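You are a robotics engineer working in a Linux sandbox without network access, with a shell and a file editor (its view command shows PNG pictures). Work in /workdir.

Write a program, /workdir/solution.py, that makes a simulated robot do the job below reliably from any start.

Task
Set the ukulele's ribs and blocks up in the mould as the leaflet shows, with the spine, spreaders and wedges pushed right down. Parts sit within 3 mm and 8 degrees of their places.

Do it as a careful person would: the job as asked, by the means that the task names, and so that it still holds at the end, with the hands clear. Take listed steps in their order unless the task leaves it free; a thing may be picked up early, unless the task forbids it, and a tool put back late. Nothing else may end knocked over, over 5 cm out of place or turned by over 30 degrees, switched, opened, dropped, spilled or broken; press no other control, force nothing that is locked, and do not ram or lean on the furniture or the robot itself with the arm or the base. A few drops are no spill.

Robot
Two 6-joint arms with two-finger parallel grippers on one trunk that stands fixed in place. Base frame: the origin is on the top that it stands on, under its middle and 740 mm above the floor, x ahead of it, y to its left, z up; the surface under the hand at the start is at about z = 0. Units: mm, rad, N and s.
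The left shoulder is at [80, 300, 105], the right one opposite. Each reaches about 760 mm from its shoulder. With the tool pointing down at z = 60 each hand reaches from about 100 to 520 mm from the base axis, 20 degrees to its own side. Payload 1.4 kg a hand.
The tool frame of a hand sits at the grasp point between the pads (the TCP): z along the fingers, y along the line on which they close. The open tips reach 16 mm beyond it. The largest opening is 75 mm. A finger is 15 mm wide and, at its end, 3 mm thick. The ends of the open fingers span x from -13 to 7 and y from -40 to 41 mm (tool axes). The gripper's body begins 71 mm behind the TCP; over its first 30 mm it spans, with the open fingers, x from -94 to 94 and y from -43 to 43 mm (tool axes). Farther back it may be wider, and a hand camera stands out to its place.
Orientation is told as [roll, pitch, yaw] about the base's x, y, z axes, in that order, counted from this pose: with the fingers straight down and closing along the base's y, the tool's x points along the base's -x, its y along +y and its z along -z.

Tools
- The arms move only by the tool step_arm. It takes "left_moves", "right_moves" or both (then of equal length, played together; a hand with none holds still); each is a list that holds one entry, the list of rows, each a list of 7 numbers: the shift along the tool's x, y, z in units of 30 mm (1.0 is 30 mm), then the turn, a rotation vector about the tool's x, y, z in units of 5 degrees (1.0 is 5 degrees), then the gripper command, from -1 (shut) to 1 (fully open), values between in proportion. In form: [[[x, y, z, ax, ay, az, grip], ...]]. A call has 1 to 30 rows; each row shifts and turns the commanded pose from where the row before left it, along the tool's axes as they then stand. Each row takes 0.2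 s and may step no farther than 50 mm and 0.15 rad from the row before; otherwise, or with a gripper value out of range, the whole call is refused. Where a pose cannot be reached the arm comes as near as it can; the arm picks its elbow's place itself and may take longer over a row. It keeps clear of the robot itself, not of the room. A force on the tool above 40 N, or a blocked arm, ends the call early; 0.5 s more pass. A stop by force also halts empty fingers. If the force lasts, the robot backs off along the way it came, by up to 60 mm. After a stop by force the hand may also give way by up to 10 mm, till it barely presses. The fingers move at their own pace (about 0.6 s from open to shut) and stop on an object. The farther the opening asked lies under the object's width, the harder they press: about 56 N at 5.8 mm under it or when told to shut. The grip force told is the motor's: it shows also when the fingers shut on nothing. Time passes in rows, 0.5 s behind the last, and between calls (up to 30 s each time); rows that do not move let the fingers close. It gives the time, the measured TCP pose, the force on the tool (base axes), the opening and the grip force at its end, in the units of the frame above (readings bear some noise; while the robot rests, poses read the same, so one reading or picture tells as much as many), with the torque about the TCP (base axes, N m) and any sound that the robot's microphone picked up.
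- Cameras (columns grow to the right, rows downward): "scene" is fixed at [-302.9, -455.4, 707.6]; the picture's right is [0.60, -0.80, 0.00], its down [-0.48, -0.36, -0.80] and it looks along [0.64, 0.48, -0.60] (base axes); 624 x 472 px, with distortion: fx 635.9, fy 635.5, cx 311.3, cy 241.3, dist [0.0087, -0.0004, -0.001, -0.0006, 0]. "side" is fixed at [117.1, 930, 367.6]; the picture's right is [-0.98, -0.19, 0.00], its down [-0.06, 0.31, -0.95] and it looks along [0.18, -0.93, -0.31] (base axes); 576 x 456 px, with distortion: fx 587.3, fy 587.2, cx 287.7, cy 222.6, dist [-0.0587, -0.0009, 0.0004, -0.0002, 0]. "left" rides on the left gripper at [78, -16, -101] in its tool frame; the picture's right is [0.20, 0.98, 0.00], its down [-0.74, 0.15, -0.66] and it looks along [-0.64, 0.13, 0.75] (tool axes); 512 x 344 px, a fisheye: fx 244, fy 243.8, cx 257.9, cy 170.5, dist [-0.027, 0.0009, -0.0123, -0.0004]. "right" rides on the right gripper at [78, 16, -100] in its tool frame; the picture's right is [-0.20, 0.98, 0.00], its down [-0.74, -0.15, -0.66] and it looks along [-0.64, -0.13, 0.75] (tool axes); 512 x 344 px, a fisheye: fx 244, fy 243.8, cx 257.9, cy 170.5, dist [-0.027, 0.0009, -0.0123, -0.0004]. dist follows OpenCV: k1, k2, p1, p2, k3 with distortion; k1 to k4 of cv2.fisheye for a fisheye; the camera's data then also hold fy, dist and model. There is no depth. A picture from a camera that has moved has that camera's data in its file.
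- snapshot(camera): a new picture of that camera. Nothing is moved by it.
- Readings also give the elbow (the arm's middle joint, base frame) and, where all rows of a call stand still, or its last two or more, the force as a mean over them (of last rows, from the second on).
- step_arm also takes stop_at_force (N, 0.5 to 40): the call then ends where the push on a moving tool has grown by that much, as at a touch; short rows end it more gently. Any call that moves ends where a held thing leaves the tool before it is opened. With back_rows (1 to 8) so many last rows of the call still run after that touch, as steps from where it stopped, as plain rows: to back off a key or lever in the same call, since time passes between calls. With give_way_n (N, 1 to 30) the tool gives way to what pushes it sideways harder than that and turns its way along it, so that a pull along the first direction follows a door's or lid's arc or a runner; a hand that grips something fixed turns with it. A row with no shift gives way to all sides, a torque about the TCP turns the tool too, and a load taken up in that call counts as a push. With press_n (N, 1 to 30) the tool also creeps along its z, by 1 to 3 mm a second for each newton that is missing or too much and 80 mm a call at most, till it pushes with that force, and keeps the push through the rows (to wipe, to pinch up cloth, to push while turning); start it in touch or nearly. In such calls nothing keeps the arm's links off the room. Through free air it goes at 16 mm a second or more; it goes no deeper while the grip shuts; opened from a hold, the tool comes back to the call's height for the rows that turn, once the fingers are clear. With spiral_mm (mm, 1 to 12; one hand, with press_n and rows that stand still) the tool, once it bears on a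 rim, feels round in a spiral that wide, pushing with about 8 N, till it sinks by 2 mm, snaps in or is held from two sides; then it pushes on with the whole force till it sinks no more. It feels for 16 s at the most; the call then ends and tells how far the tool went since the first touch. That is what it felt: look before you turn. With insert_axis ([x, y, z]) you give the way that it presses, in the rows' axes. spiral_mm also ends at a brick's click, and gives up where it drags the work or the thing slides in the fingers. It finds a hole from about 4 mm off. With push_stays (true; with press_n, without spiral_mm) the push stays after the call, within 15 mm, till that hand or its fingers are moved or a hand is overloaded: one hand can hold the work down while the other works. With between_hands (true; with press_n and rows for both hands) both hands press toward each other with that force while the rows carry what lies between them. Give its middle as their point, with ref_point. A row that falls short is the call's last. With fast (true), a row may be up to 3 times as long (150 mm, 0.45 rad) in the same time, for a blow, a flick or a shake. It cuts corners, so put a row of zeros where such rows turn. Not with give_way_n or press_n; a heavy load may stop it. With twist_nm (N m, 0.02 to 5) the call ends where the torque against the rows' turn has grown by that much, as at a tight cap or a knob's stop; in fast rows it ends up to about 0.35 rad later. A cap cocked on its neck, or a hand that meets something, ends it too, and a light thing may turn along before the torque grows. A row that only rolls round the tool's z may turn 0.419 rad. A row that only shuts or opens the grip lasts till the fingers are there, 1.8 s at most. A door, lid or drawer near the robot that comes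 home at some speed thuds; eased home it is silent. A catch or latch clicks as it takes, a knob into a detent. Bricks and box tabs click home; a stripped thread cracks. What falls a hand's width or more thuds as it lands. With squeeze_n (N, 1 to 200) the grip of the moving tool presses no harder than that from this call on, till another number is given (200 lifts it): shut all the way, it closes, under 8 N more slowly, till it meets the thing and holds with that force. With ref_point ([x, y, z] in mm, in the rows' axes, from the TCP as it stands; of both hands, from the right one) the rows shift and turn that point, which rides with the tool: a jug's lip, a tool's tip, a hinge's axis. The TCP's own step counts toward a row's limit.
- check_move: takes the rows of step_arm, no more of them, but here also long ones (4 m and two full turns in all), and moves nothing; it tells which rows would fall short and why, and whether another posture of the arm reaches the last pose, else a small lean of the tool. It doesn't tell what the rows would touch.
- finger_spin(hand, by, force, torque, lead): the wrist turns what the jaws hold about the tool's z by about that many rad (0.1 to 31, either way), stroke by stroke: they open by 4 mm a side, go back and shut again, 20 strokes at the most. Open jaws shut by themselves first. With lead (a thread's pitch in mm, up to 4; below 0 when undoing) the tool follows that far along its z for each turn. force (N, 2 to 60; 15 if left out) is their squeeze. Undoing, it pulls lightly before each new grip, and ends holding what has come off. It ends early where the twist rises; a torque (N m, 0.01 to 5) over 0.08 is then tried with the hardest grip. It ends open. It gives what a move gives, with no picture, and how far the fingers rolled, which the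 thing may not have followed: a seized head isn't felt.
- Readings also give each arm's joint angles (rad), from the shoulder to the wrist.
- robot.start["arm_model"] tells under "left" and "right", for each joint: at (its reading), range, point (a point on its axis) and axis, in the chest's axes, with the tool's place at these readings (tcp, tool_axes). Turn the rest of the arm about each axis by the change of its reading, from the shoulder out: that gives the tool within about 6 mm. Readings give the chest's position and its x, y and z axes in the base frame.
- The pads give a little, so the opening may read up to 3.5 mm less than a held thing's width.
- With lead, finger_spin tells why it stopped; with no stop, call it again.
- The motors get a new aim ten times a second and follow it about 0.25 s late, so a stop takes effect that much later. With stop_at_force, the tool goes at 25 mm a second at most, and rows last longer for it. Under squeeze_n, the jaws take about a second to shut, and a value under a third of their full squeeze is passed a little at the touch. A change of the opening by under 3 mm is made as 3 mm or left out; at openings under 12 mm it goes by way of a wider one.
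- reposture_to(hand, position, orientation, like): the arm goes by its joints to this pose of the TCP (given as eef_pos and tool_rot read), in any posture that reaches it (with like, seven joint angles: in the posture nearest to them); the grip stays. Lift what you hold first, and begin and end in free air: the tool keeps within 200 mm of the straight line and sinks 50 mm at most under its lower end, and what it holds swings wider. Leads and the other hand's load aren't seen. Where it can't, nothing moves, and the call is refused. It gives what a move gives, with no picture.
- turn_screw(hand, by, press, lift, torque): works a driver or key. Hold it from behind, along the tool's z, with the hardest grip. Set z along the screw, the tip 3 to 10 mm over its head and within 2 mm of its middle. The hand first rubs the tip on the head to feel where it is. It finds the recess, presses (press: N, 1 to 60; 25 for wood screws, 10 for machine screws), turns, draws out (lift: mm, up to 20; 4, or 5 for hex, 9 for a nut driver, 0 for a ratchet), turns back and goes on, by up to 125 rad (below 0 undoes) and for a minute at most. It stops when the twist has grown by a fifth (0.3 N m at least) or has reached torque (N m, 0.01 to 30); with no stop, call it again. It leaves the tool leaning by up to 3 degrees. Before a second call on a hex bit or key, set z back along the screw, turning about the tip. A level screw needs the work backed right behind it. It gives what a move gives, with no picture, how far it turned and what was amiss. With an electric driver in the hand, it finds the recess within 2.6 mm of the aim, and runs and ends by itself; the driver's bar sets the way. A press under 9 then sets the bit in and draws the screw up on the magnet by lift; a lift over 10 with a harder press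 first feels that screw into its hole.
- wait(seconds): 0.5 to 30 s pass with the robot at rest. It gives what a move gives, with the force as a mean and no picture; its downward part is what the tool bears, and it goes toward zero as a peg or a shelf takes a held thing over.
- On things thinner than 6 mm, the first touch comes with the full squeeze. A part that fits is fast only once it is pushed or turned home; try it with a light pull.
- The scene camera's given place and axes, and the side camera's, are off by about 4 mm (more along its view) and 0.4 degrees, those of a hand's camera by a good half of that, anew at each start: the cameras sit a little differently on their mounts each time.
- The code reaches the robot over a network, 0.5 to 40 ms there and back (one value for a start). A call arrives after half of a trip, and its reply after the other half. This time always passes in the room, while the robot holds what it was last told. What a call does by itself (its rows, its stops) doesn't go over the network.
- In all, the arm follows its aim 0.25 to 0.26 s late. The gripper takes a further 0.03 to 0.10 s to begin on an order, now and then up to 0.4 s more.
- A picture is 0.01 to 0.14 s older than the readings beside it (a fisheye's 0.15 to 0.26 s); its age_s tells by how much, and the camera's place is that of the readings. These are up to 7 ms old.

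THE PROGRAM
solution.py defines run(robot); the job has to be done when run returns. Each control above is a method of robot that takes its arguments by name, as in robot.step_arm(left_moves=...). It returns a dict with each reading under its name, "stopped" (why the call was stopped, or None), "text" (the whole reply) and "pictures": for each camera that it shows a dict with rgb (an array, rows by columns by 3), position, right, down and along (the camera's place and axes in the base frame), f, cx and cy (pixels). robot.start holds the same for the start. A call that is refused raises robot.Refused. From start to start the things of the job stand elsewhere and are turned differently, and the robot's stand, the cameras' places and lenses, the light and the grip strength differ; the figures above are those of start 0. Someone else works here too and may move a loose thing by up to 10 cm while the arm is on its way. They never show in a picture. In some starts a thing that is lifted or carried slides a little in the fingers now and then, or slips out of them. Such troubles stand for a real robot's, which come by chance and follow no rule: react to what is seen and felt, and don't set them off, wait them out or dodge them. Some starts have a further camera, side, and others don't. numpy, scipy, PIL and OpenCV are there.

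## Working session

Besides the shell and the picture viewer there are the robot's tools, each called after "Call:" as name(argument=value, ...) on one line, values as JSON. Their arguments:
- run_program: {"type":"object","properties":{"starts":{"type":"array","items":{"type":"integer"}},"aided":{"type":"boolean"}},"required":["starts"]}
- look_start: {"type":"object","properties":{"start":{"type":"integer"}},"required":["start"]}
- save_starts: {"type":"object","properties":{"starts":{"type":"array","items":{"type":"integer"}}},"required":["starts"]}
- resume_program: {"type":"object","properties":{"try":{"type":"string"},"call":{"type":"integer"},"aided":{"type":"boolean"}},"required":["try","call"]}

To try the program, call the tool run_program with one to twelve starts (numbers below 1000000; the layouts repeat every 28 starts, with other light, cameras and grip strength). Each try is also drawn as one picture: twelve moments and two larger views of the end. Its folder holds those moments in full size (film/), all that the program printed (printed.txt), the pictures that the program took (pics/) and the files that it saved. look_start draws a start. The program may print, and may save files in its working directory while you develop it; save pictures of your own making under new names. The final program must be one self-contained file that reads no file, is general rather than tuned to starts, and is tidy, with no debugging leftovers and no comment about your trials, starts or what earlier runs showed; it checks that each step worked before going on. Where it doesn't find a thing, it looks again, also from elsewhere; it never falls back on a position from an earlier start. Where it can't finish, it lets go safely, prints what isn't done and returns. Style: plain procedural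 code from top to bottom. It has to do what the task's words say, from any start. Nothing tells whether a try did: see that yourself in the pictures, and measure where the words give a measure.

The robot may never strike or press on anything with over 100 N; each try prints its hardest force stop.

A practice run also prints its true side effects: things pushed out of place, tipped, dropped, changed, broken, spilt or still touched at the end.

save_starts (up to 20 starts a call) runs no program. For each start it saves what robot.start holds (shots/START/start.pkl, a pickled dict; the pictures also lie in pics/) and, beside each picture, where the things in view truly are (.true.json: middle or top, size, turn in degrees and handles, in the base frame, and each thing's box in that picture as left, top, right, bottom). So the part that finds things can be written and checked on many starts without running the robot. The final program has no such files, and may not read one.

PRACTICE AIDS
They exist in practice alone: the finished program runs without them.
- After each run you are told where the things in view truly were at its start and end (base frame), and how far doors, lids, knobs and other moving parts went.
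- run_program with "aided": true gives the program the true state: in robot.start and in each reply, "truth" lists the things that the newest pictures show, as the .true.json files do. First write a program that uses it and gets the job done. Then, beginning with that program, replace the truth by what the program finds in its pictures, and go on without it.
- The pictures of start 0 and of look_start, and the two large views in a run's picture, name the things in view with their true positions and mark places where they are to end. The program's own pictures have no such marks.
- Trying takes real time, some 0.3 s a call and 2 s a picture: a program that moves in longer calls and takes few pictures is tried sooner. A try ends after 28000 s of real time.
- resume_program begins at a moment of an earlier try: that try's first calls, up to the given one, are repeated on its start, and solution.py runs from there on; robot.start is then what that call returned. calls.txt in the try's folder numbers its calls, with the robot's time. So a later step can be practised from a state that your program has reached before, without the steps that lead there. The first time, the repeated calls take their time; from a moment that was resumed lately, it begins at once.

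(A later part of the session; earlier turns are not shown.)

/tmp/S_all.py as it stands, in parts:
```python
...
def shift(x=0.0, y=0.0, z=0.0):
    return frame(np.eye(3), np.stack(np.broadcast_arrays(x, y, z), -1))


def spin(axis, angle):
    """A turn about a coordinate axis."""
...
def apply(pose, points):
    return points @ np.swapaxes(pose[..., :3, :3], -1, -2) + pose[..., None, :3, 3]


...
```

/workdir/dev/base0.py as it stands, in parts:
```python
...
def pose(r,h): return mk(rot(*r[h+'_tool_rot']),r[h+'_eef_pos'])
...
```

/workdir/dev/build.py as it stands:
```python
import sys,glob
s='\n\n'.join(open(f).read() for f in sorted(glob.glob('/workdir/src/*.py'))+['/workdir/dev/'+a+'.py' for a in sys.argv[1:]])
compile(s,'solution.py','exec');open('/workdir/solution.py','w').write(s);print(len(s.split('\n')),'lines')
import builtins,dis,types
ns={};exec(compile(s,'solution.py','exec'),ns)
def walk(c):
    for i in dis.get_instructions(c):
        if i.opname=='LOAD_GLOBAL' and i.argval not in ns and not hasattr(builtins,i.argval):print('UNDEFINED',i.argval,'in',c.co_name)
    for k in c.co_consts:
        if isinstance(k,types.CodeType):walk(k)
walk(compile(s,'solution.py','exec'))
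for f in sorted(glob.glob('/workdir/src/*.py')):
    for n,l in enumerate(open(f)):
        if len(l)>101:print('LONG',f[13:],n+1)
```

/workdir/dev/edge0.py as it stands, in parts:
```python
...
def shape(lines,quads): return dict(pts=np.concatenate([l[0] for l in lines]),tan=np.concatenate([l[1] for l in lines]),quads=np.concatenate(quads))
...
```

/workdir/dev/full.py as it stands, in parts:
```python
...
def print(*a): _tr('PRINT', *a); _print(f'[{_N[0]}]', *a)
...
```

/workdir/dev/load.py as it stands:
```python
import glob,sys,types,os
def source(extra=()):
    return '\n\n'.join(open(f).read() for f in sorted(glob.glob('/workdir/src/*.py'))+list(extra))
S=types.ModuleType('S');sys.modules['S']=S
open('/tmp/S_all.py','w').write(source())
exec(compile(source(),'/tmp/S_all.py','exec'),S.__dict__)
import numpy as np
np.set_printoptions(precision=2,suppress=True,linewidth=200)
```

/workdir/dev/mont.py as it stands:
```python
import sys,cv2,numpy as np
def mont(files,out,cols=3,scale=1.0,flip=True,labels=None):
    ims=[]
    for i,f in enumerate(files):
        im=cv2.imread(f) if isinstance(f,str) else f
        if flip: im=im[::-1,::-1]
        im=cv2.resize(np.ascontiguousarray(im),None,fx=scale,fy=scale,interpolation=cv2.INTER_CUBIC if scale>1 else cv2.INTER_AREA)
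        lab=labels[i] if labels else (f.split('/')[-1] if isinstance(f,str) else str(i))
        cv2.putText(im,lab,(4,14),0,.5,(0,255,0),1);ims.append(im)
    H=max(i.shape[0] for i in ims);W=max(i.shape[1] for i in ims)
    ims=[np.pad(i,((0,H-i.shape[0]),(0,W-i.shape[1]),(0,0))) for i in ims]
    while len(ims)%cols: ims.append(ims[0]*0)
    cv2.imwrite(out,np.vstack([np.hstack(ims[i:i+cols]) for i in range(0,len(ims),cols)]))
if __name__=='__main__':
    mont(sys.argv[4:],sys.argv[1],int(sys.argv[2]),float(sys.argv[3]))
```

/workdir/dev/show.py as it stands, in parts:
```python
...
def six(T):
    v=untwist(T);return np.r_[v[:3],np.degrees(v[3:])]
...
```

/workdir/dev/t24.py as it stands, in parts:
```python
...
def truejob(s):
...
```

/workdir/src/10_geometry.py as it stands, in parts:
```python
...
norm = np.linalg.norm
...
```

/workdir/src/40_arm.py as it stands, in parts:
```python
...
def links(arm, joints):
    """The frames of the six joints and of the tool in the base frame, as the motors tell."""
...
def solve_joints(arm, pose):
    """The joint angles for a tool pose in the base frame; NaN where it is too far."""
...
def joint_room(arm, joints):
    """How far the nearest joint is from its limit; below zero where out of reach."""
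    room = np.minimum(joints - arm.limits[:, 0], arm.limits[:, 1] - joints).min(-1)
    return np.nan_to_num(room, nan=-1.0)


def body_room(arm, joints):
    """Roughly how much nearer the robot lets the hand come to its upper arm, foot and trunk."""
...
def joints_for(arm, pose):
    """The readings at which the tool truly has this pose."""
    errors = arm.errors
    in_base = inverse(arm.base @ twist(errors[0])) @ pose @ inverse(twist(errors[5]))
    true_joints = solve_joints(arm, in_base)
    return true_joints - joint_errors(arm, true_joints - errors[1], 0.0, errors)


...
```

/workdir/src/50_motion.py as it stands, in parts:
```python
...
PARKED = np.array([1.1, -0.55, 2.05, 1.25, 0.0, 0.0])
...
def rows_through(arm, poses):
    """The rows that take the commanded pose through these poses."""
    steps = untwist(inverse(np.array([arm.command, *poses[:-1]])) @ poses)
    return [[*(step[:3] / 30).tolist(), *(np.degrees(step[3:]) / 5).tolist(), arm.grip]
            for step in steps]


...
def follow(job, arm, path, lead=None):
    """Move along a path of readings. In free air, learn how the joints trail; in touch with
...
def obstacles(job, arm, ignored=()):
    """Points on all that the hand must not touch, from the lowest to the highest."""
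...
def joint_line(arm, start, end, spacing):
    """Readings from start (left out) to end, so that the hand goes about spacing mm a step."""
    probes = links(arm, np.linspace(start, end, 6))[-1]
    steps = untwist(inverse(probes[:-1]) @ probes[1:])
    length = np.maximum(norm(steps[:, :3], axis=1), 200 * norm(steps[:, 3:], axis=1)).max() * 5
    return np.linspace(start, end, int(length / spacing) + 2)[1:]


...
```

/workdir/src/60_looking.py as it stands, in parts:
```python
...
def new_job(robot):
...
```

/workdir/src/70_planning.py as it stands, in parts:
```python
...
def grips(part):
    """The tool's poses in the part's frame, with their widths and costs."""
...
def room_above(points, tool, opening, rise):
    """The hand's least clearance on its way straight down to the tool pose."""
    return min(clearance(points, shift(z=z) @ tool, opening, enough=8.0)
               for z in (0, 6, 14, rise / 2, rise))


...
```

View /workdir/runs/032_start91/film.png

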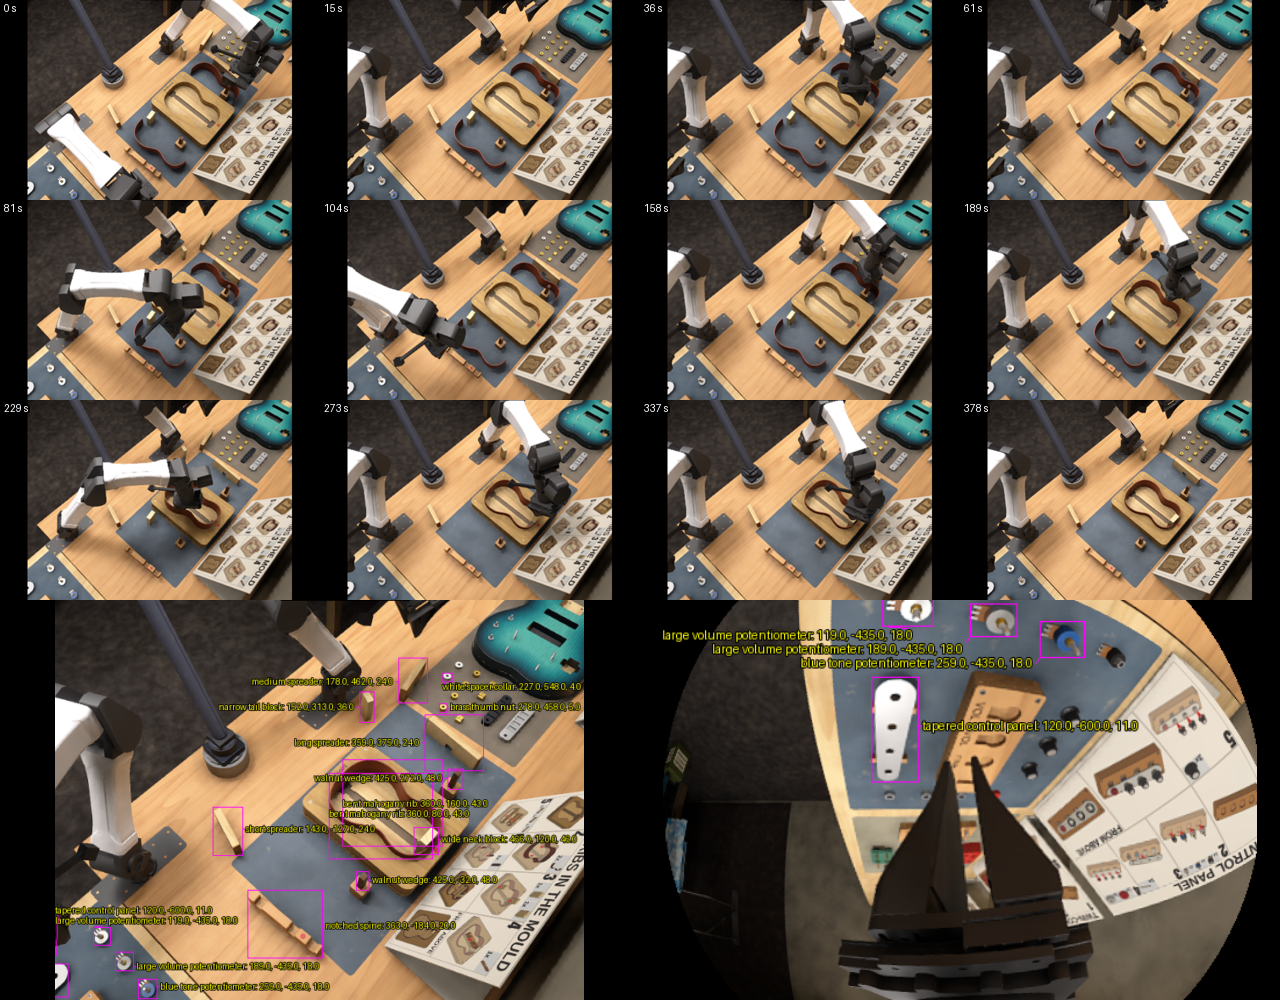

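```bash
cd /workdir/dev && cat > t50.py <<'E'
from t24 import *
import S
for s in range(28):
    job=truejob(s);o=[]
    for p in job.parts:
        for a in job.arms:
            d=norm((apply(p.pose,p.shape.points)-apply(a.base,a.foot[None]))[:,:2],axis=1);c=norm((p.pose[:3,3]-apply(a.base,a.foot[None])[0])[:2])
            if c<150:o.append(f'{p.name} {a.name} c{c:.0f} min{d.min():.0f}')
        c=norm((p.pose[:3,3]-a.base[:3,3])[:2])
        if c<150:o.append(f'{p.name} trunk {c:.0f}')
    print(s,o)
print(job.arms[0].limits,job.arms[0].foot)
job=truejob(7);p=job.parts[3]
S.TILTS=np.radians(np.arange(-88,89,8))
holds,widths,costs=grips(p)
for a in job.arms:
    pts=obstacles(job,a,[p])
    J=joints_for(a,p.pose@holds);J2=joints_for(a,shift(z=45)@p.pose@holds)
    jr=np.minimum(joint_room(a,J),joint_room(a,J2));br=np.minimum(body_room(a,J),body_room(a,J2))
    ok=np.flatnonzero(jr>0.02)
    print(a.name,len(ok))
    for k in ok[np.argsort(-br[ok])][::max(1,len(ok)//25)]:
        T=p.pose@holds[k]
        print(J[k],f'jr{jr[k]:.2f} br{br[k]:.0f} tilt{np.degrees(np.arcsin(holds[k][2,0])):.0f} w{widths[k]:.0f} z{T[2,3]:.0f} room{room_above(pts,T,widths[k]+14,45):.0f}')
E
python3 t50.py
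```

```text
0 ['tail block left c107 min93']
1 []
2 ['tail block trunk 132']
3 ['tail block trunk 144']
4 ['neck block trunk 136', 'short spreader right c140 min132', 'medium spreader left c141 min118']
5 ['medium spreader left c126 min112']
6 ['tail block left c103 min88']
7 ['tail block left c93 min76']
8 []
9 ['tail block left c90 min74']
10 ['neck block right c148 min130']
11 ['tail block left c148 min134']
12 []
13 ['tail block left c124 min116', 'medium spreader left c144 min86']
14 ['tail block left c148 min131']
15 ['short spreader trunk 97', 'medium spreader left c149 min100']
16 ['tail block left c144 min131', 'short spreader right c148 min136']
17 ['short spreader trunk 121']
18 ['tail block left c93 min77', 'short spreader trunk 123', 'medium spreader left c121 min90']
19 ['tail block trunk 145', 'short spreader right c141 min91', 'medium spreader trunk 144']
20 ['short spreader right c128 min109']
21 ['medium spreader left c133 min89']
22 ['medium spreader left c142 min107']
23 []
24 ['tail block left c147 min132']
25 []
26 ['medium spreader left c146 min91']
27 []
[[-3.02  2.58]
 [-1.54  2.06]
 [ 0.03  3.05]
 [-1.54  1.54]
 [-1.54  1.54]
 [-2.06  2.06]] [ 59.9 300.2   0. ]
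left 308
[-0.19  0.09  2.29  1.31 -0.12  0.2 ] jr0.03 br12 tilt32 w16 z52 room6
[-0.14 -0.25  2.36  1.29 -0.08  0.27] jr0.05 br7 tilt16 w16 z65 room8
[-0.14 -0.22  2.39  1.23 -0.08  0.27] jr0.10 br5 tilt16 w16 z53 room6
[ 0.71 -0.17  2.37  1.31  0.18 -0.42] jr0.02 br2 tilt24 w30 z65 room8
[ 0.7  -0.18  2.38  1.31  0.18 -0.42] jr0.02 br-1 tilt24 w30 z65 room8
[ 0.69 -0.18  2.41  1.29  0.18 -0.43] jr0.04 br-3 tilt24 w30 z59 room8
[-0.03 -0.56  2.51  1.19 -0.    0.39] jr0.16 br-6 tilt0 w16 z53 room-9
[ 0.63 -0.32  2.46  1.24  0.14 -0.51] jr0.10 br-9 tilt16 w30 z53 room4
[ 0.47 -0.6   2.43  1.3  -0.   -0.69] jr0.06 br-11 tilt0 w30 z76 room8
[ 0.06 -0.72  2.55  1.18  0.06  0.48] jr0.18 br-13 tilt-8 w16 z53 room-20
[ 0.45 -0.6   2.48  1.26  0.   -0.7 ] jr0.10 br-16 tilt0 w30 z65 room3
[ 0.44 -0.62  2.48  1.27 -0.   -0.72] jr0.09 br-18 tilt0 w30 z65 room3
[ 0.36 -0.98  2.57  1.23  0.29  0.73] jr0.17 br-21 tilt-24 w16 z65 room-27
[ 0.08 -0.81  2.48  1.33 -0.25 -1.05] jr0.06 br-23 tilt-16 w30 z76 room1
[ 0.11 -0.81  2.55  1.25 -0.24 -1.02] jr0.13 br-26 tilt-16 w30 z59 room-3
[ 0.67 -1.05  2.6   1.3   0.49  1.01] jr0.11 br-28 tilt-32 w16 z64 room-27
[-0.16 -0.85  2.57  1.3  -0.41 -1.29] jr0.08 br-31 tilt-24 w30 z59 room-10
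[-0.23 -0.85  2.59  1.31 -0.41 -1.37] jr0.07 br-36 tilt-24 w30 z53 room-10
[-1.45  0.38  2.6   1.22 -0.49  0.26] jr0.08 br-48 tilt64 w30 z48 room-10
[-1.4   0.16  2.65  1.22 -0.48  0.36] jr0.06 br-48 tilt56 w30 z49 room-10
[-1.44  0.88  2.51  1.29 -0.56  0.02] jr0.07 br-48 tilt88 w30 z57 room-39
[-1.44  0.72  2.55  1.24 -0.55  0.11] jr0.09 br-48 tilt80 w30 z52 room-33
[ 2.25  0.9   2.67  1.11  0.48 -0.02] jr0.22 br-62 tilt88 w16 z57 room-39
[ 2.26  0.26  2.77  1.18  0.42 -0.22] jr0.05 br-64 tilt64 w16 z54 room-26
[ 2.28  0.62  2.72  1.19  0.45 -0.08] jr0.08 br-65 tilt80 w16 z69 room-26
[ 2.29  0.46  2.74  1.18  0.42 -0.15] jr0.08 br-68 tilt72 w16 z59 room-27
right 90
[ 1.51  0.72  1.65 -0.49  0.34  0.11] jr1.04 br146 tilt-72 w30 z47 room-30
[ 1.51  0.69  1.63 -0.44  0.34  0.11] jr1.10 br146 tilt-72 w30 z65 room-30
[ 1.51  0.7   1.66 -0.48  0.34  0.11] jr1.05 br143 tilt-72 w30 z53 room-30
[ 1.51  0.67  1.64 -0.43  0.34  0.11] jr1.11 br143 tilt-72 w30 z70 room-30
[ 1.52  0.68  1.67 -0.47  0.34  0.12] jr1.07 br140 tilt-72 w30 z59 room-29
[ 1.5   0.73  1.5  -0.21  0.31  0.16] jr1.23 br139 tilt-64 w30 z48 room-30
[ 1.5   0.7   1.48 -0.15  0.31  0.16] jr1.23 br139 tilt-64 w30 z66 room-30
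[ 1.52  0.71  1.74 -0.72  0.36  0.07] jr0.81 br137 tilt-80 w30 z64 room-29
[ 1.5   0.7   1.5  -0.18  0.31  0.16] jr1.22 br136 tilt-64 w30 z60 room-30
[ 1.52  0.73  1.75 -0.74  0.36  0.07] jr0.80 br136 tilt-80 w30 z58 room-30
[1.49 0.77 1.3  0.11 0.28 0.19] jr1.15 br135 tilt-56 w30 z55 room-31
[ 1.52  0.74  1.75 -0.76  0.36  0.07] jr0.78 br135 tilt-80 w30 z52 room-36
[1.48 0.86 1.01 0.44 0.24 0.22] jr0.79 br135 tilt-48 w30 z62 room-30
[1.48 0.86 0.97 0.48 0.24 0.22] jr0.72 br134 tilt-48 w30 z73 room-29
[ 1.51  0.71  1.54 -0.22  0.31  0.16] jr1.22 br133 tilt-64 w30 z48 room-30
[ 1.51  0.68  1.51 -0.16  0.31  0.16] jr1.22 br133 tilt-64 w30 z66 room-30
[1.49 0.74 1.28 0.15 0.28 0.19] jr1.11 br132 tilt-56 w30 z72 room-30
[1.49 0.74 1.29 0.14 0.28 0.19] jr1.13 br132 tilt-56 w30 z67 room-30
[ 1.52  0.73  1.77 -0.76  0.36  0.07] jr0.77 br132 tilt-80 w30 z52 room-36
[1.48 0.84 1.02 0.45 0.24 0.22] jr0.79 br131 tilt-48 w30 z68 room-30
[1.48 0.85 1.07 0.39 0.24 0.22] jr0.88 br131 tilt-48 w30 z50 room-31
[1.49 0.73 1.3  0.15 0.28 0.19] jr1.13 br129 tilt-56 w30 z72 room-30
[1.49 0.73 1.31 0.13 0.28 0.19] jr1.15 br129 tilt-56 w30 z67 room-30
[1.48 0.84 1.08 0.4  0.24 0.22] jr0.88 br129 tilt-48 w30 z56 room-30
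[ 1.53  0.74  1.78 -0.79  0.36  0.07] jr0.75 br128 tilt-80 w30 z46 room-42
[ 1.53  0.76  1.81 -0.98  0.37  0.01] jr0.55 br127 tilt-88 w30 z68 room-32
[ 1.53  0.81  1.81 -1.03  0.37  0.01] jr0.51 br125 tilt-88 w30 z51 room-49
[ 1.53  0.77  1.82 -1.    0.37  0.01] jr0.53 br123 tilt-88 w30 z63 room-37
[ 1.53  0.82  1.83 -1.06  0.37  0.01] jr0.48 br121 tilt-88 w30 z45 room-55
[ 1.53  0.77  1.84 -1.03  0.38  0.01] jr0.51 br119 tilt-88 w30 z57 room-43
```

```bash
cd /workdir/dev && cat ex12.py t42.py t43.py | head -120; ls ../runs | tail -20; ls ../runs/031* ../runs/030* | head -30
```

```text
import re, pickle
def run(robot):
    job = new_job(robot)
    for a in job.arms:
        follow(job, a, joint_line(a, a.joints, a.joints - [0, 0.25, 0, 0, 0, 0], 20.0))
        follow(job, a, joint_line(a, a.joints, np.append(a.joints[0], PARKED[1:]), 24.0))
        follow(job, a, joint_line(a, a.joints, PARKED * [a.side, 1, 1, 1, 1, 1], 24.0))
    def rows(arm, poses):
        out = []; c = arm.command
        for p in poses:
            s = untwist(inverse(c) @ p); out.append([*(s[:3] / 30).tolist(), *(np.degrees(s[3:]) / 5).tolist(), 0.0]); c = p
        return out
    rng = np.random.default_rng(0); D = []
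    for arm in job.arms:
        for swing0 in (0.0, -1.3, -2.2):
            q = np.array([swing0 * arm.side, -0.3, 1.7, 1.3, 0, 0])
            if swing0 < -2: q = np.array([-1.5 * arm.side, -0.3, 1.7, 1.3, 0, 0])
            follow(job, arm, joint_line(arm, arm.joints, q, 24.0))
            for k in range(130 if swing0 > -2 else 90):
                sw = (swing0 if swing0 > -2 else -1.9) * arm.side + rng.uniform(-.55, .55); z = rng.uniform(20, 130) if rng.random() < .7 else rng.uniform(130, 280)
                R = spin(Z, sw) @ spin(Y, np.pi + rng.uniform(-.7, .5)) @ spin(X, rng.uniform(-.5, .5)) @ spin(Z, rng.uniform(-2, 2))
                r0 = 330 if swing0 == 0 else 270
                P = np.array([shift(*(arm.foot[:2] + r * np.array([np.cos(sw), np.sin(sw)])), z) @ R for r in np.linspace(r0, 50, 26) + rng.uniform(-5, 5)])
                Q = solve_joints(arm, P); ok = joint_room(arm, Q) > 0.02
                if not ok.any(): continue
                i = ok.argmax(); j = i + (np.append(ok[i:], False)).argmin(); P, Q = P[i:j], Q[i:j]
                if len(P) < 5: continue
                pre = links(arm, np.linspace(arm.joints, Q[0], 5)[1:4])[-1]
                try: t = robot.check_move(**{arm.name + '_moves': [rows(arm, np.vstack([pre, P]))]})['text']
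                except robot.Refused as e: t = 'REFUSED ' + str(e)
                D.append((arm.name, arm.foot, Q, t))
        follow(job, arm, joint_line(arm, arm.joints, PARKED * [arm.side, 1, 1, 1, 1, 1], 24.0))
    pickle.dump(D, open('reach.pkl', 'wb')); print(len(D))
    arm = job.arms[0]
    def show(tag): print(tag, [l for l in job.reply['text'].split('\n') if not re.match(r'(left_|right_|chest|t:)', l)], list(k for k in job.reply if not re.match(r'(left_|right_|chest)', k)), (present_command(arm) - arm.joints).round(3))
    for tag, q in (('pre', [1.1, -0.5, 2.1, 1.3, 0, -1.06]), ('short', [1.1, -0.85, 2.45, 1.55, 0, -1.06]), ('back', [1.1, -0.5, 2.0, 1.3, 0, -1.06])):
        send(job, arm, joint_line(arm, present_command(arm), np.array(q), 10.0)); show(tag)
from show import *
from scipy.optimize import minimize,least_squares
np.set_printoptions(precision=2,suppress=True,linewidth=200)
S=pickle.load(open('reach_s.pkl','rb'))
A=SimpleNamespace(foot=np.zeros(3))
Q=[];y=[];F=[];sd=[]
for name,foot,q,k,why in S:
    for i in range(max(0,k-6),min(k+1,len(q))): Q.append(q[i]);y.append(i==k);F.append(foot);sd.append(1 if name=='left' else -1)
Q=np.array(Q);y=np.array(y);F=np.array(F);sd=np.array(sd);L=links(A,Q);T=L[-1]
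def seg(p,a,b):
    d=b-a;t=np.clip(((p-a)*d).sum(-1)/(d*d).sum(-1),0,1);return norm(p-a-t[...,None]*d,axis=-1)
def ap(M,v,s=1): return M[:,:3,3]+v[0]*M[:,:3,0]+(v[1]*np.ones(len(M))*s)[:,None]*M[:,:3,1]+v[2]*M[:,:3,2]
H0=np.array([[85,-16,-105,25],[-70,0,-90,35],[-44,0,-130,40],[-10,0,-30,25],[0,0,5,20],[-30,35,-80,25],[-30,-35,-80,25]],float)
R0=np.array([0,40, 100,45, 0,0,45, 30,35, 100,60, 35,0],float)
def room(p,each=False):
    H=p[:H0.size].reshape(-1,4);R=p[H0.size:];out=[]
    for h in H:
        c=ap(T,h,sd)
        out.append([seg(c,ap(L[1],[R[0],0,0]),ap(L[1],[R[0],0,264]))-R[1]-h[3],
          seg(c,np.zeros(3),np.array([0,0,R[2]]))-R[3]-h[3],
          seg(c,ap(L[1],[R[4],-R[7],R[5]]),ap(L[1],[R[4],R[7],R[5]]))-R[6]-h[3],
          seg(c+F,np.zeros(3),np.array([0,0,R[9]]))-R[10]-h[3],
          seg(c+F,np.array([R[12],0,0]),np.array([R[12],0,600.]))-R[11]-h[3]])
    r=np.array(out);return r if each else r.min((0,1))
p0=np.r_[H0.ravel(),R0]
def res(p,s): r=room(p);return np.r_[np.sqrt(2*np.logaddexp(0,np.where(y,r,-r)/s)),(p-p0)/25]
p=p0.copy()
for s in (10,5,3): p=least_squares(res,p,args=(s,),max_nfev=60).x
print(p[:H0.size].reshape(-1,4).round(),p[H0.size:].round(),(res(p,3)**2).sum()/2)
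r=room(p);e=room(p,True);print('fail rooms',np.percentile(r[y],[0,5,50,90,95,99,100]),'ok rooms',np.percentile(r[~y],[0,1,5,20]));print(np.bincount(e.reshape(-1,len(y))[:,y].argmin(0),minlength=e.shape[0]*5).reshape(-1,5))
for i in np.flatnonzero(y&(r>12)):print(Q[i],T[i,:3,3].round()+F[i].round(),r[i].round())
for q in ([.52,-.51,2.46,.77,-.17,-.37],[1.29,-.42,2.42,.9,-.14,-.39],[-1.24,-.66,2.52,1.21,-.23,-1.69],[.16,-.69,2.37,1.4,.01,-1.07],[-1.8,-.6,2.41,1.33,.16,1.56],[-1.14,-.53,2.43,1.19,-.09,-.97],[1.1,-.55,2.05,1.25,0,0]):
    L=links(A,np.array([q]));T=L[-1];sd=np.array([1 if q[0]<.3 or q[0]==1.1 else -1]);F=np.array([[60,300*sd[0],0]]);print(room(p))
from show import *
np.set_printoptions(precision=2,suppress=True,linewidth=200)
d='029_start60';L=runlog(d);H=shapes()
E=[e for e in L['views'] if e['n']<=55];V=[logview(d,e) for e in E]
th=[(k,T) for k,T in [e for e in L['views'] if e['n']>55][0]['things'] if T is not None]
ims=[]
for key,shape in (('long','long spreader'),('medium','medium spreader')):
    T=truepose(60,key);print(key,six(T))
    B=[apply(P,H[k].faces) for k,P in th if 'medium' not in k]
    sv=best_views(V,T[:3,3]+[0,0,30],5);print([v.n for v in sv],[v.fixed for v in sv])
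    for nm in ('long spreader','medium spreader','short spreader'):
        for dx in (0,-18,18):
            f=fit(sv,H[nm],T@shift(dx),ON_TABLE,blockers=B,sigmas=COARSE);print('  ',nm,dx,round(f.quality,2),round(f.count),round(likeness(sv,H[nm],f.pose,B),2))
    for v in sv[:4]:
        u=project(v,T[:3,3]+[0,0,25]);im=draw(v,[(H[shape],T)],1,blockers=B,flip=False);ims.append(im)
grid(ims,4)
023_start3
024_start3
025_start3
026_start3
027_start3
028_start3
029_start56
029_start57
029_start58
029_start60
029_start61
029_start62
030_start3
031_start1
032_start84
032_start86
032_start88
032_start89
032_start90
032_start91
../runs/030_start3:
calls.txt
film
film.png
pics
printed.txt
solution.py

../runs/031_start1:
calls.txt
film
film.png
pics
printed.txt
reach.pkl
solution.py
```

```bash
cd /workdir/dev && python3 - <<'E'
import pickle,collections,re
D=pickle.load(open('../runs/031_start1/reach.pkl','rb'))
c=collections.Counter(re.sub(r'[-\d.]+','N',re.sub(r'\d+(, \d+)+','N',d[3]))[:420] for d in D)
for k,v in c.most_common(8):print(v,k,'\n')
print(D[3][3])
E
cat > t51.py <<'E'
from t24 import *
import S
for s in (0,6,7,9,13,18):
    job=truejob(s);p=job.parts[3]
    for q in job.parts[:3]:q.pose=q.goal;q.seated=True
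    S.TILTS=np.radians(np.arange(-48,49,4))
    holds,widths,costs=grips(p);a=job.arms[0]
    pts=obstacles(job,a,[p])
    J=joints_for(a,p.pose@holds);J2=joints_for(a,shift(z=15)@p.pose@holds)
    jr=joint_room(a,J);br=body_room(a,J);br2=body_room(a,J2);jr2=joint_room(a,J2)
    ok=np.flatnonzero(jr>0.0)
    print(s,len(ok),six(p.pose)[[0,1,5]],(p.pose[:3,3]-apply(a.base,a.foot[None])[0]))
    for k in ok[np.argsort(-br[ok])][:24:3]:
        T=p.pose@holds[k]
        print(J[k],f'jr{jr[k]:.2f}/{jr2[k]:.2f} br{br[k]:.0f}/{br2[k]:.0f} tilt{np.degrees(np.arcsin(holds[k][2,0])):.0f} w{widths[k]:.0f} z{T[2,3]:.0f} room{room_above(pts,T,widths[k]+14,45):.0f}')
E
python3 t51.py
```

```text
194 left hand would fall short: row N (row N: the arm would meet the robot's body; short by N mm and N rad; no clear posture reaches the last pose from here) 

193 right hand would fall short: row N (row N: the arm would meet the robot's body; short by N mm and N rad; no clear posture reaches the last pose from here) 

95 every row is in reach 

15 right hand would fall short: row N (row N: the arm would meet the robot's body; short by N mm and N rad; another posture of the arm reaches the last pose) 

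14 left hand would fall short: row N (row N: the arm would meet the robot's body; short by N mm and N rad; another posture of the arm reaches the last pose) 

9 left hand would fall short: row N (row N: the arm would meet the robot's body; short by N mm and N rad; no clear posture reaches the last pose from here; it does with the tool turned by [NNN, N] rad about the base axes) 

6 right hand would fall short: row N (row N: the arm would meet the robot's body; short by N mm and N rad; no clear posture reaches the last pose from here; it does with the tool turned by [NNNNN] rad about the base axes) 

4 left hand would fall short: row N (row N: the arm would meet the robot's body; short by N mm and N rad; no clear posture reaches the last pose from here; it does with the tool turned by [N, N, N] rad about the base axes) 

left hand would fall short: row 23, 24, 25, 26, 27, 28 (row 23: the arm would meet the robot's body; short by 15.0 mm and 0.0 rad; no clear posture reaches the last pose from here)
0 1105 [-172.  107. -104.] [ 77.9 -73.1   0. ]
[-0.45  0.42  2.12  1.44  0.15 -0.14] jr0.10/0.04 br25/24 tilt48 w30 z50 room-32
[-0.45  0.37  2.09  1.5   0.15 -0.14] jr0.03/-0.03 br24/24 tilt48 w30 z68 room-19
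[-0.45  0.33  2.14  1.43  0.14 -0.15] jr0.11/0.05 br24/24 tilt44 w30 z57 room-22
[-1.41  0.29  2.23  1.42 -0.3   0.28] jr0.12/0.06 br24/24 tilt48 w16 z62 room-1
[-0.45  0.32  2.13  1.45  0.14 -0.15] jr0.08/0.02 br24/24 tilt44 w30 z63 room-18
[-0.45  0.3   2.12  1.48  0.14 -0.15] jr0.06/-0.00 br24/24 tilt44 w30 z69 room-13
[-0.45  0.38  2.12  1.48  0.15 -0.14] jr0.06/0.00 br23/23 tilt48 w30 z62 room-24
[-0.45  0.36  2.11  1.5   0.15 -0.14] jr0.04/-0.02 br23/23 tilt48 w30 z68 room-19
6 957 [-203.  146.  157.] [ 97. -34.   0.]
[-0.38  0.43  2.1   1.45 -0.02  0.02] jr0.08/0.03 br20/19 tilt48 w16 z50 room-29
[-0.38  0.39  2.07  1.52 -0.02  0.02] jr0.02/-0.04 br19/19 tilt48 w16 z68 room-19
[-0.38  0.41  2.1   1.47 -0.02  0.02] jr0.07/0.01 br18/18 tilt48 w16 z56 room-25
[-0.38  0.39  2.1   1.49 -0.02  0.02] jr0.04/-0.01 br18/17 tilt48 w16 z62 room-21
[-0.38  0.38  2.09  1.52 -0.02  0.02] jr0.02/-0.04 br18/17 tilt48 w16 z68 room-18
[-0.38  0.35  2.14  1.42 -0.02  0.02] jr0.12/0.06 br17/16 tilt44 w16 z51 room-22
[-0.38  0.24  2.11  1.49 -0.02  0.02] jr0.05/-0.01 br16/17 tilt40 w16 z74 room-4
[-0.38  0.25  2.12  1.46 -0.02  0.02] jr0.07/0.01 br16/17 tilt40 w16 z69 room-8
7 1061 [-208.  193.  -24.] [92.1 13.1  0. ]
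[-0.22  0.37  2.19  1.41 -0.15  0.14] jr0.12/0.06 br17/17 tilt48 w16 z50 room-19
[-0.22  0.32  2.16  1.48 -0.15  0.14] jr0.05/-0.01 br17/18 tilt48 w16 z68 room-6
[-0.21  0.26  2.18  1.46 -0.14  0.15] jr0.08/0.01 br17/17 tilt44 w16 z69 room-0
[-0.21  0.3   2.21  1.39 -0.14  0.15] jr0.15/0.09 br16/16 tilt44 w16 z51 room-13
[-0.22  0.3   2.17  1.5  -0.15  0.14] jr0.04/-0.02 br16/17 tilt48 w16 z73 room-3
[-0.22  0.33  2.18  1.46 -0.15  0.14] jr0.08/0.02 br16/16 tilt48 w16 z62 room-11
[-0.2   0.11  2.21  1.44 -0.13  0.18] jr0.10/0.03 br15/17 tilt36 w16 z75 room8
[-0.21  0.22  2.22  1.39 -0.14  0.16] jr0.15/0.09 br15/16 tilt40 w16 z57 room-2
9 969 [-221.  136.  -51.] [ 79. -44.   0.]
[-0.76  0.38  2.17  1.42 -0.1   0.09] jr0.12/0.06 br15/14 tilt48 w16 z50 room-25
[-0.76  0.32  2.14  1.51 -0.1   0.09] jr0.02/-0.04 br14/15 tilt48 w16 z73 room-11
[-0.75  0.27  2.17  1.47 -0.1   0.1 ] jr0.07/0.01 br13/14 tilt44 w16 z69 room-8
[-0.75  0.31  2.2   1.39 -0.1   0.1 ] jr0.14/0.08 br13/13 tilt44 w16 z51 room-19
[-0.76  0.31  2.16  1.51 -0.1   0.09] jr0.03/-0.03 br13/13 tilt48 w16 z73 room-9
[-0.75  0.19  2.18  1.47 -0.09  0.11] jr0.07/0.01 br12/13 tilt40 w16 z74 room1
[-0.75  0.26  2.18  1.46 -0.1   0.1 ] jr0.07/0.01 br12/12 tilt44 w16 z69 room-6
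[-0.75  0.21  2.2   1.42 -0.09  0.11] jr0.12/0.05 br11/12 tilt40 w16 z63 room-6
13 976 [-199.  108. -127.] [100.9 -71.8   0. ]
[-0.64  0.49  2.    1.49 -0.01  0.01] jr0.05/-0.01 br31/29 tilt48 w30 z50 room-29
[-0.64  0.49  2.01  1.48 -0.01  0.01] jr0.05/-0.00 br29/28 tilt48 w30 z50 room-31
[-0.64  0.47  2.    1.51 -0.01  0.01] jr0.03/-0.03 br29/27 tilt48 w30 z56 room-28
[-0.64  0.42  2.04  1.45 -0.01  0.01] jr0.09/0.03 br28/27 tilt44 w30 z51 room-26
[-0.64  0.48  2.02  1.48 -0.01  0.01] jr0.06/0.00 br28/26 tilt48 w30 z50 room-32
[-0.64  0.34  2.04  1.47 -0.01  0.01] jr0.07/0.01 br28/27 tilt40 w30 z63 room-12
[-0.64  0.39  2.02  1.5  -0.01  0.01] jr0.04/-0.02 br27/26 tilt44 w30 z63 room-18
[-0.64  0.38  2.01  1.52 -0.01  0.01] jr0.02/-0.04 br27/26 tilt44 w30 z69 room-13
18 1086 [-246.  154.   83.] [ 54. -76.   0.]
[-0.43  0.21  2.22  1.46  0.21 -0.22] jr0.08/0.01 br21/22 tilt44 w30 z74 room3
[-0.42  0.29  2.21  1.46  0.22 -0.2 ] jr0.08/0.01 br20/21 tilt48 w30 z68 room-6
[-0.42  0.32  2.23  1.41  0.22 -0.2 ] jr0.13/0.06 br20/20 tilt48 w30 z56 room-15
[-0.44  0.14  2.24  1.44  0.2  -0.24] jr0.10/0.03 br20/22 tilt40 w30 z74 room8
[-1.42  0.15  2.22  1.45 -0.18  0.22] jr0.09/0.02 br20/21 tilt40 w16 z74 room8
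[-1.43  0.22  2.2   1.47 -0.19  0.2 ] jr0.07/0.00 br20/21 tilt44 w16 z74 room8
[-1.43  0.29  2.18  1.49 -0.2   0.18] jr0.05/-0.01 br19/20 tilt48 w16 z73 room6
[-0.44  0.19  2.28  1.34  0.2  -0.24] jr0.20/0.13 br19/20 tilt40 w30 z51 room-7
```

```bash
cd /workdir/dev && cat > ex13.py <<'E'
import re, pickle
def run(robot):
    job = new_job(robot)
    for a in job.arms:
        follow(job, a, joint_line(a, a.joints, a.joints - [0, 0.25, 0, 0, 0, 0], 20.0))
        follow(job, a, joint_line(a, a.joints, np.append(a.joints[0], PARKED[1:]), 24.0))
        follow(job, a, joint_line(a, a.joints, PARKED * [a.side, 1, 1, 1, 1, 1], 24.0))
    arm = job.arms[0]; rng = np.random.default_rng(0); D = []
    follow(job, arm, joint_line(arm, arm.joints, np.array([0, -0.1, 1.9, 1.3, 0, 0]), 24.0))
    for k in range(520):
        sw = rng.uniform(-1.0, 1.0); z = rng.uniform(25, 130)
        R = spin(Z, sw) @ spin(Y, np.pi + rng.uniform(-.2, .85)) @ spin(X, rng.uniform(-.45, .45)) @ spin(Z, rng.uniform(-1, 1) if k % 3 else rng.uniform(-2, 2))
        P = np.array([shift(*(arm.foot[:2] + r * np.array([np.cos(sw), np.sin(sw)])), z) @ R for r in np.linspace(260, 50, 400)])
        Q = solve_joints(arm, P); ok = (joint_room(arm, Q) > 0.01) & (body_room(arm, Q) < 45) & (body_room(arm, Q) > -25)
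        if ok.sum() < 40: continue
        i = np.flatnonzero(ok); i = i[np.linspace(0, len(i) - 1, 26).astype(int)]; P, Q = P[i], Q[i]
        pre = links(arm, np.linspace(arm.joints, Q[0] + [0, 0, -.15, 0, 0, 0], 5)[1:])[-1]
        arm.grip = rng.choice([-1.0, 0.0, 1.0])
        try: t = robot.check_move(**{arm.name + '_moves': [rows_through(arm, np.vstack([pre, P]))]})['text']
        except robot.Refused as e: t = 'REFUSED ' + str(e)
        D.append((arm.name, arm.foot, Q, t, arm.grip))
    pickle.dump(D, open('reach.pkl', 'wb')); print(len(D))
E
cd .. && python3 dev/build.py ex13
```

```text
1975 lines
```

Call:
run_program(starts=[91], aided=true)

```text
start 91: the program ran to its end; ended at 22 s after 428 calls; force stops 0; side effects: none; picture: runs/033_start91/film.png
truly, at the start (base frame, mm): bent mahogany rib middle [366.0, -106.0, 28.0], turned -91.0 degrees; bent mahogany rib middle [360.0, 300.0, 28.0], turned 90.0 degrees; wide neck block middle [270.0, -35.0, 36.0], turned -81.0 degrees; narrow tail block middle [152.0, 313.0, 36.0], turned -24.0 degrees; notched spine middle [363.0, -184.0, 20.0], turned 4.0 degrees; long spreader middle [359.0, 375.0, 24.0], turned -6.0 degrees; short spreader middle [143.0, -127.0, 24.0], turned -18.0 degrees; medium spreader middle [178.0, 462.0, 24.0], turned -79.0 degrees; walnut wedge middle [425.0, -32.0, 48.0], turned 0.0 degrees; walnut wedge middle [425.0, 272.0, 48.0], turned 0.0 degrees; black jack socket middle [328.0, -435.0, 11.0], turned -90.0 degrees; brass saddle middle [328.0, 456.0, 7.0], turned -90.0 degrees; blue tone potentiometer middle [259.0, -435.0, 18.0], turned -90.0 degrees; brass thumb nut middle [278.0, 458.0, 5.0], turned -90.0 degrees; brass saddle middle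 [328.0, 504.0, 7.0], turned -90.0 degrees; brass thumb nut middle [278.0, 507.0, 5.0], turned -90.0 degrees
truly, at the end (base frame, mm): bent mahogany rib middle [366.0, -106.0, 28.0], turned -91.0 degrees; bent mahogany rib middle [360.0, 300.0, 28.0], turned 90.0 degrees; wide neck block middle [270.0, -35.0, 36.0], turned -81.0 degrees; narrow tail block middle [152.0, 313.0, 36.0], turned -24.0 degrees; notched spine middle [363.0, -184.0, 20.0], turned 4.0 degrees; long spreader middle [359.0, 375.0, 24.0], turned -6.0 degrees; short spreader middle [143.0, -127.0, 24.0], turned -18.0 degrees; medium spreader middle [178.0, 462.0, 24.0], turned -79.0 degrees; walnut wedge middle [425.0, -32.0, 48.0], turned 0.0 degrees; walnut wedge middle [425.0, 272.0, 48.0], turned 0.0 degrees; large volume potentiometer middle [119.0, -435.0, 18.0], turned -90.0 degrees; large volume potentiometer middle [189.0, -435.0, 18.0], turned -90.0 degrees; blue tone potentiometer middle [259.0, -435.0, 18.0], turned -90.0 degrees; brass thumb nut middle [278.0, 458.0, 5.0], turned -90.0 degrees; brass saddle middle [328.0, 456.0, 7.0], turned -90.0 degrees; tapered control panel middle [120.0, -600.0, 11.0], turned -90.0 degrees
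421
```

```bash
cd /workdir/dev && cat > t52.py <<'E'
from show import *
import re
from scipy.optimize import least_squares
D=pickle.load(open('../runs/033_start91/reach.pkl','rb'))
A=SimpleNamespace(foot=D[0][1])
B=[];odd=0
for name,foot,Q,t,g in D:
    if 'REFUSED' in t: continue
    rows=[int(x)-5 for x in re.findall(r'\d+',t.split('(')[0])]
    if not rows: B.append((Q[-1],0,g));continue
    k=min(rows)
    if k<=0: B.append((Q[0],2,g));continue
    B.append(((Q[k]+Q[k-1])/2,1,g))
Q=np.array([b[0] for b in B]);y=np.array([b[1] for b in B]);G=np.array([b[2] for b in B])
print(np.bincount(y));br=body_room(A,Q[y==1]);print(np.percentile(br,[0,5,25,50,75,95,100]))
for g in(-1,0,1):print(g,br[G[y==1]==g].mean())
Qb=Q[y==1]
# which joints matter: regress j3 on others
def feats(Q):
    j2,j3,j4,j5,j6=Q[:,1:].T
    return np.c_[np.ones(len(Q)),j2,j4,j5,j6,j2**2,j4**2,j5**2,j6**2,j2*j4,j5*j6,np.abs(j5),np.abs(j6)]
c=np.linalg.lstsq(feats(Qb),Qb[:,2],rcond=None)[0];print(c,np.std(feats(Qb)@c-Qb[:,2]))
T=links(A,Qb)[-1];r=norm(T[:,:2,3]-A.foot[:2],axis=1);tilt=np.degrees(Qb[:,1:4].sum(1)-np.pi)
sel=np.abs(Qb[:,5])<.45
for i in np.flatnonzero(sel)[np.argsort(tilt[sel])][::2]:print(Qb[i],f'r{r[i]:.0f} z{T[i,2,3]:.0f} tilt{tilt[i]:.0f} br{br[i]:.0f}')
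pickle.dump((Q,y),open('reach2.pkl','wb'))
E
python3 t52.py
```

```text
[ 33 385   3]
[-20.37 -12.1   -3.9    2.23  10.04  22.2   43.22]
-1 3.063693682229435
0 3.0823875221967283
1 5.332472214635987
[ 1.68 -0.61  1.33 -0.   -0.01 -0.05 -0.66  0.11 -0.02  0.36 -0.03 -0.05  0.09] 0.04758219084331387
[-0.83 -0.83  2.46  1.32 -0.06 -0.29] r76 z84 tilt-11 br-14
[-0.03 -0.37  2.46  0.88 -0.09  0.35] r170 z40 tilt-10 br12
[ 0.09 -0.72  2.39  1.32 -0.13  0.39] r99 z100 tilt-9 br-1
[-0.7  -0.64  2.36  1.27  0.05  0.45] r111 z96 tilt-8 br17
[ 0.04 -0.75  2.33  1.42  0.19 -0.01] r82 z115 tilt-8 br-10
[ 0.34 -0.76  2.36  1.43 -0.11 -0.38] r72 z105 tilt-7 br-4
[ 0.28 -0.63  2.51  1.16  0.08 -0.2 ] r99 z58 tilt-6 br-19
[ 0.04 -0.67  2.28  1.43  0.19 -0.44] r100 z125 tilt-6 br9
[ 0.02 -0.53  2.52  1.06  0.09 -0.2 ] r116 z46 tilt-5 br-16
[-1.13 -0.28  2.39  0.96 -0.17  0.16] r166 z45 tilt-4 br8
[-1.12 -0.43  2.44  1.08 -0.35 -0.38] r136 z58 tilt-3 br-12
[ 0.14 -0.41  2.36  1.15 -0.2  -0.17] r136 z73 tilt-3 br-1
[-0.56 -0.58  2.25  1.44  0.1   0.15] r90 z120 tilt-2 br1
[-0.59 -0.54  2.3   1.36  0.18  0.07] r103 z106 tilt-1 br-5
[-1.3  -0.28  2.37  1.04 -0.32  0.2 ] r161 z59 tilt-1 br22
[ 0.23 -0.55  2.28  1.41 -0.21  0.15] r98 z115 tilt-0 br7
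[ 0.68 -0.57  2.31  1.41  0.17 -0.31] r96 z111 tilt-0 br7
[-0.48 -0.42  2.34  1.23 -0.37  0.1 ] r135 z93 tilt0 br9
[ 0.2  -0.56  2.28  1.43  0.38  0.41] r99 z117 tilt0 br3
[-0.16 -0.46  2.29  1.33 -0.2   0.11] r112 z101 tilt1 br5
[ 0.85 -0.39  2.31  1.25  0.43  0.31] r134 z93 tilt2 br1
[ 0.69 -0.53  2.43  1.29  0.15 -0.3 ] r94 z77 tilt2 br-4
[-0.08 -0.17  2.44  0.91 -0.45 -0.28] r162 z26 tilt2 br-11
[-0.72 -0.37  2.31  1.26  0.23  0.21] r121 z84 tilt3 br1
[ 0.33 -0.25  2.44  1.03  0.06 -0.1 ] r130 z33 tilt4 br-9
[ 0.15 -0.46  2.27  1.41  0.39  0.36] r108 z113 tilt4 br2
[ 0.36 -0.17  2.42  0.97 -0.4   0.23] r163 z38 tilt4 br22
[-0.65 -0.49  2.28  1.44  0.06  0.27] r84 z107 tilt5 br6
[ 0.45 -0.55  2.33  1.46  0.39  0.1 ] r91 z114 tilt5 br-12
[ 0.79 -0.23  2.32  1.15  0.19  0.1 ] r137 z60 tilt6 br4
[ 0.31 -0.4   2.4   1.24  0.43  0.07] r119 z80 tilt6 br-14
[ 1.28 -0.39  2.32  1.32  0.22  0.06] r107 z89 tilt6 br-6
[ 0.6  -0.4   2.46  1.19 -0.07 -0.28] r94 z51 tilt6 br-11
[ 1.23 -0.41  2.26  1.41  0.36  0.29] r109 z110 tilt7 br1
[ 0.17 -0.47  2.23  1.5  -0.05  0.02] r80 z120 tilt7 br-0
[-0.04 -0.46  2.27  1.46  0.17  0.28] r84 z111 tilt7 br3
[-0.37 -0.17  2.44  1.   -0.23  0.38] r141 z27 tilt8 br26
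[ 0.42 -0.15  2.38  1.06  0.23  0.03] r139 z37 tilt8 br1
[ 0.69 -0.23  2.39  1.12 -0.05  0.42] r125 z44 tilt8 br27
[ 0.92 -0.14  2.37  1.07 -0.05 -0.07] r133 z33 tilt9 br1
[-0.79 -0.39  2.24  1.46 -0.09  0.44] r98 z111 tilt10 br17
[-0.4  -0.25  2.31  1.26 -0.26  0.04] r123 z75 tilt10 br3
[ 0.4  -0.39  2.28  1.43  0.03  0.44] r89 z99 tilt11 br11
[ 0.69 -0.37  2.28  1.41  0.07  0.26] r89 z96 tilt11 br5
[ 0.37 -0.44  2.29  1.5   0.39  0.11] r92 z119 tilt11 br-8
[-0.29 -0.37  2.3   1.43  0.25 -0.38] r103 z105 tilt12 br8
[-0.07 -0.36  2.33  1.4   0.26  0.02] r91 z93 tilt13 br-10
[-0.08 -0.09  2.32  1.13  0.05  0.1 ] r130 z40 tilt13 br7
[-0.53 -0.03  2.33  1.07  0.25  0.19] r142 z29 tilt13 br10
[-0.36 -0.32  2.44  1.26  0.09 -0.36] r85 z57 tilt14 br-7
[ 0.49 -0.33  2.45  1.28  0.31 -0.13] r93 z67 tilt14 br-9
[-1.32 -0.21  2.3   1.32 -0.2   0.44] r118 z78 tilt16 br20
[-0.64 -0.28  2.42  1.29 -0.27  0.31] r99 z68 tilt16 br-2
[-0.66 -0.14  2.32  1.26  0.06  0.25] r108 z59 tilt17 br7
[-0.68 -0.25  2.33  1.35  0.1   0.36] r89 z73 tilt17 br9
[-0.2  -0.25  2.51  1.18 -0.07 -0.29] r71 z33 tilt17 br-17
[ 0.04 -0.12  2.31  1.26  0.25  0.18] r114 z60 tilt18 br-1
[-1.11 -0.15  2.31  1.31 -0.21 -0.44] r103 z64 tilt19 br16
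[-1.01 -0.29  2.25  1.52 -0.31  0.21] r98 z118 tilt19 br12
[ 0.14 -0.19  2.25  1.43 -0.22 -0.03] r98 z95 tilt20 br-0
[ 0.05 -0.24  2.32  1.42  0.3  -0.15] r97 z94 tilt21 br6
[-0.55 -0.09  2.31  1.3   0.32  0.45] r110 z61 tilt21 br12
[ 1.07 -0.2   2.35  1.36  0.18 -0.33] r92 z76 tilt21 br0
[-0.05 -0.09  2.42  1.2  -0.24  0.37] r106 z44 tilt22 br9
[ 0.13 -0.18  2.35  1.36  0.05 -0.4 ] r84 z71 tilt22 br1
[ 0.66 -0.08  2.3   1.32  0.02  0.21] r98 z62 tilt23 br4
[-0.01 -0.16  2.23  1.49  0.29  0.16] r96 z104 tilt24 br-0
[-0.37 -0.16  2.44  1.28  0.22 -0.24] r82 z56 tilt24 br-11
[-0.21 -0.06  2.34  1.3   0.15  0.02] r91 z57 tilt25 br-9
[ 0.85  0.01  2.3   1.28  0.07 -0.21] r103 z51 tilt26 br10
[ 0.45 -0.05  2.44  1.22  0.01 -0.18] r72 z36 tilt27 br-15
[ 0.61 -0.04  2.49  1.18  0.11 -0.39] r74 z27 tilt28 br-13
[ 0.87  0.08  2.36  1.2   0.15 -0.02] r96 z32 tilt29 br-6
[-0.15 -0.09  2.25  1.49 -0.02 -0.33] r80 z92 tilt29 br14
[ 0.63 -0.04  2.32  1.37 -0.17 -0.19] r83 z66 tilt29 br-7
[0.58 0.04 2.27 1.35 0.28 0.2 ] r105 z65 tilt30 br1
[-0.21 -0.08  2.25  1.49  0.09  0.44] r79 z89 tilt30 br14
[ 0.18 -0.02  2.39  1.3  -0.17 -0.37] r73 z48 tilt30 br-1
[-1.08  0.18  2.29  1.21 -0.15 -0.03] r109 z28 tilt31 br6
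[ 0.18 -0.03  2.39  1.33 -0.03  0.4 ] r71 z54 tilt31 br-7
[-0.12 -0.    2.25  1.46  0.18 -0.41] r100 z86 tilt32 br14
[ 0.75 -0.02  2.25  1.49  0.02  0.2 ] r77 z88 tilt33 br4
[-0.22  0.14  2.29  1.3   0.08  0.1 ] r93 z45 tilt34 br0
[ 0.74  0.19  2.2   1.38 -0.14 -0.38] r107 z55 tilt36 br26
[0.2  0.01 2.27 1.51 0.25 0.41] r76 z88 tilt37 br7
[-0.08  0.15  2.27  1.4   0.01  0.17] r83 z63 tilt39 br4
[-0.86  0.3   2.24  1.28 -0.02  0.06] r101 z29 tilt39 br10
[-0.34  0.05  2.41  1.36 -0.16 -0.4 ] r52 z55 tilt39 br-8
[ 0.41  0.1   2.25  1.48  0.01 -0.34] r79 z79 tilt39 br13
[-0.39  0.1   2.27  1.47 -0.17 -0.1 ] r77 z78 tilt40 br-5
[ 0.03  0.31  2.31  1.25 -0.22 -0.07] r92 z25 tilt41 br0
[ 1.11  0.36  2.14  1.37  0.14 -0.05] r119 z42 tilt42 br22
[-0.39  0.19  2.33  1.36  0.03 -0.45] r74 z50 tilt42 br2
[ 0.43  0.24  2.27  1.37 -0.16 -0.2 ] r85 z51 tilt42 br2
[-0.74  0.17  2.25  1.47 -0.17 -0.09] r81 z76 tilt43 br-2
[-0.22  0.24  2.3   1.35  0.18  0.45] r78 z44 tilt43 br18
[ 0.67  0.35  2.19  1.36 -0.25 -0.41] r107 z38 tilt44 br27
[ 0.12  0.21  2.23  1.48 -0.19  0.03] r86 z77 tilt45 br3
[ 0.31  0.19  2.32  1.41  0.12 -0.  ] r65 z63 tilt45 br-11
[ 0.89  0.15  2.35  1.45 -0.02 -0.13] r52 z71 tilt46 br-12
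[-0.48  0.26  2.29  1.42 -0.12 -0.12] r72 z60 tilt47 br-5
[0.74 0.38 2.24 1.34 0.14 0.05] r89 z37 tilt47 br5
[-0.1   0.29  2.37  1.35 -0.15 -0.28] r52 z45 tilt50 br-8
```

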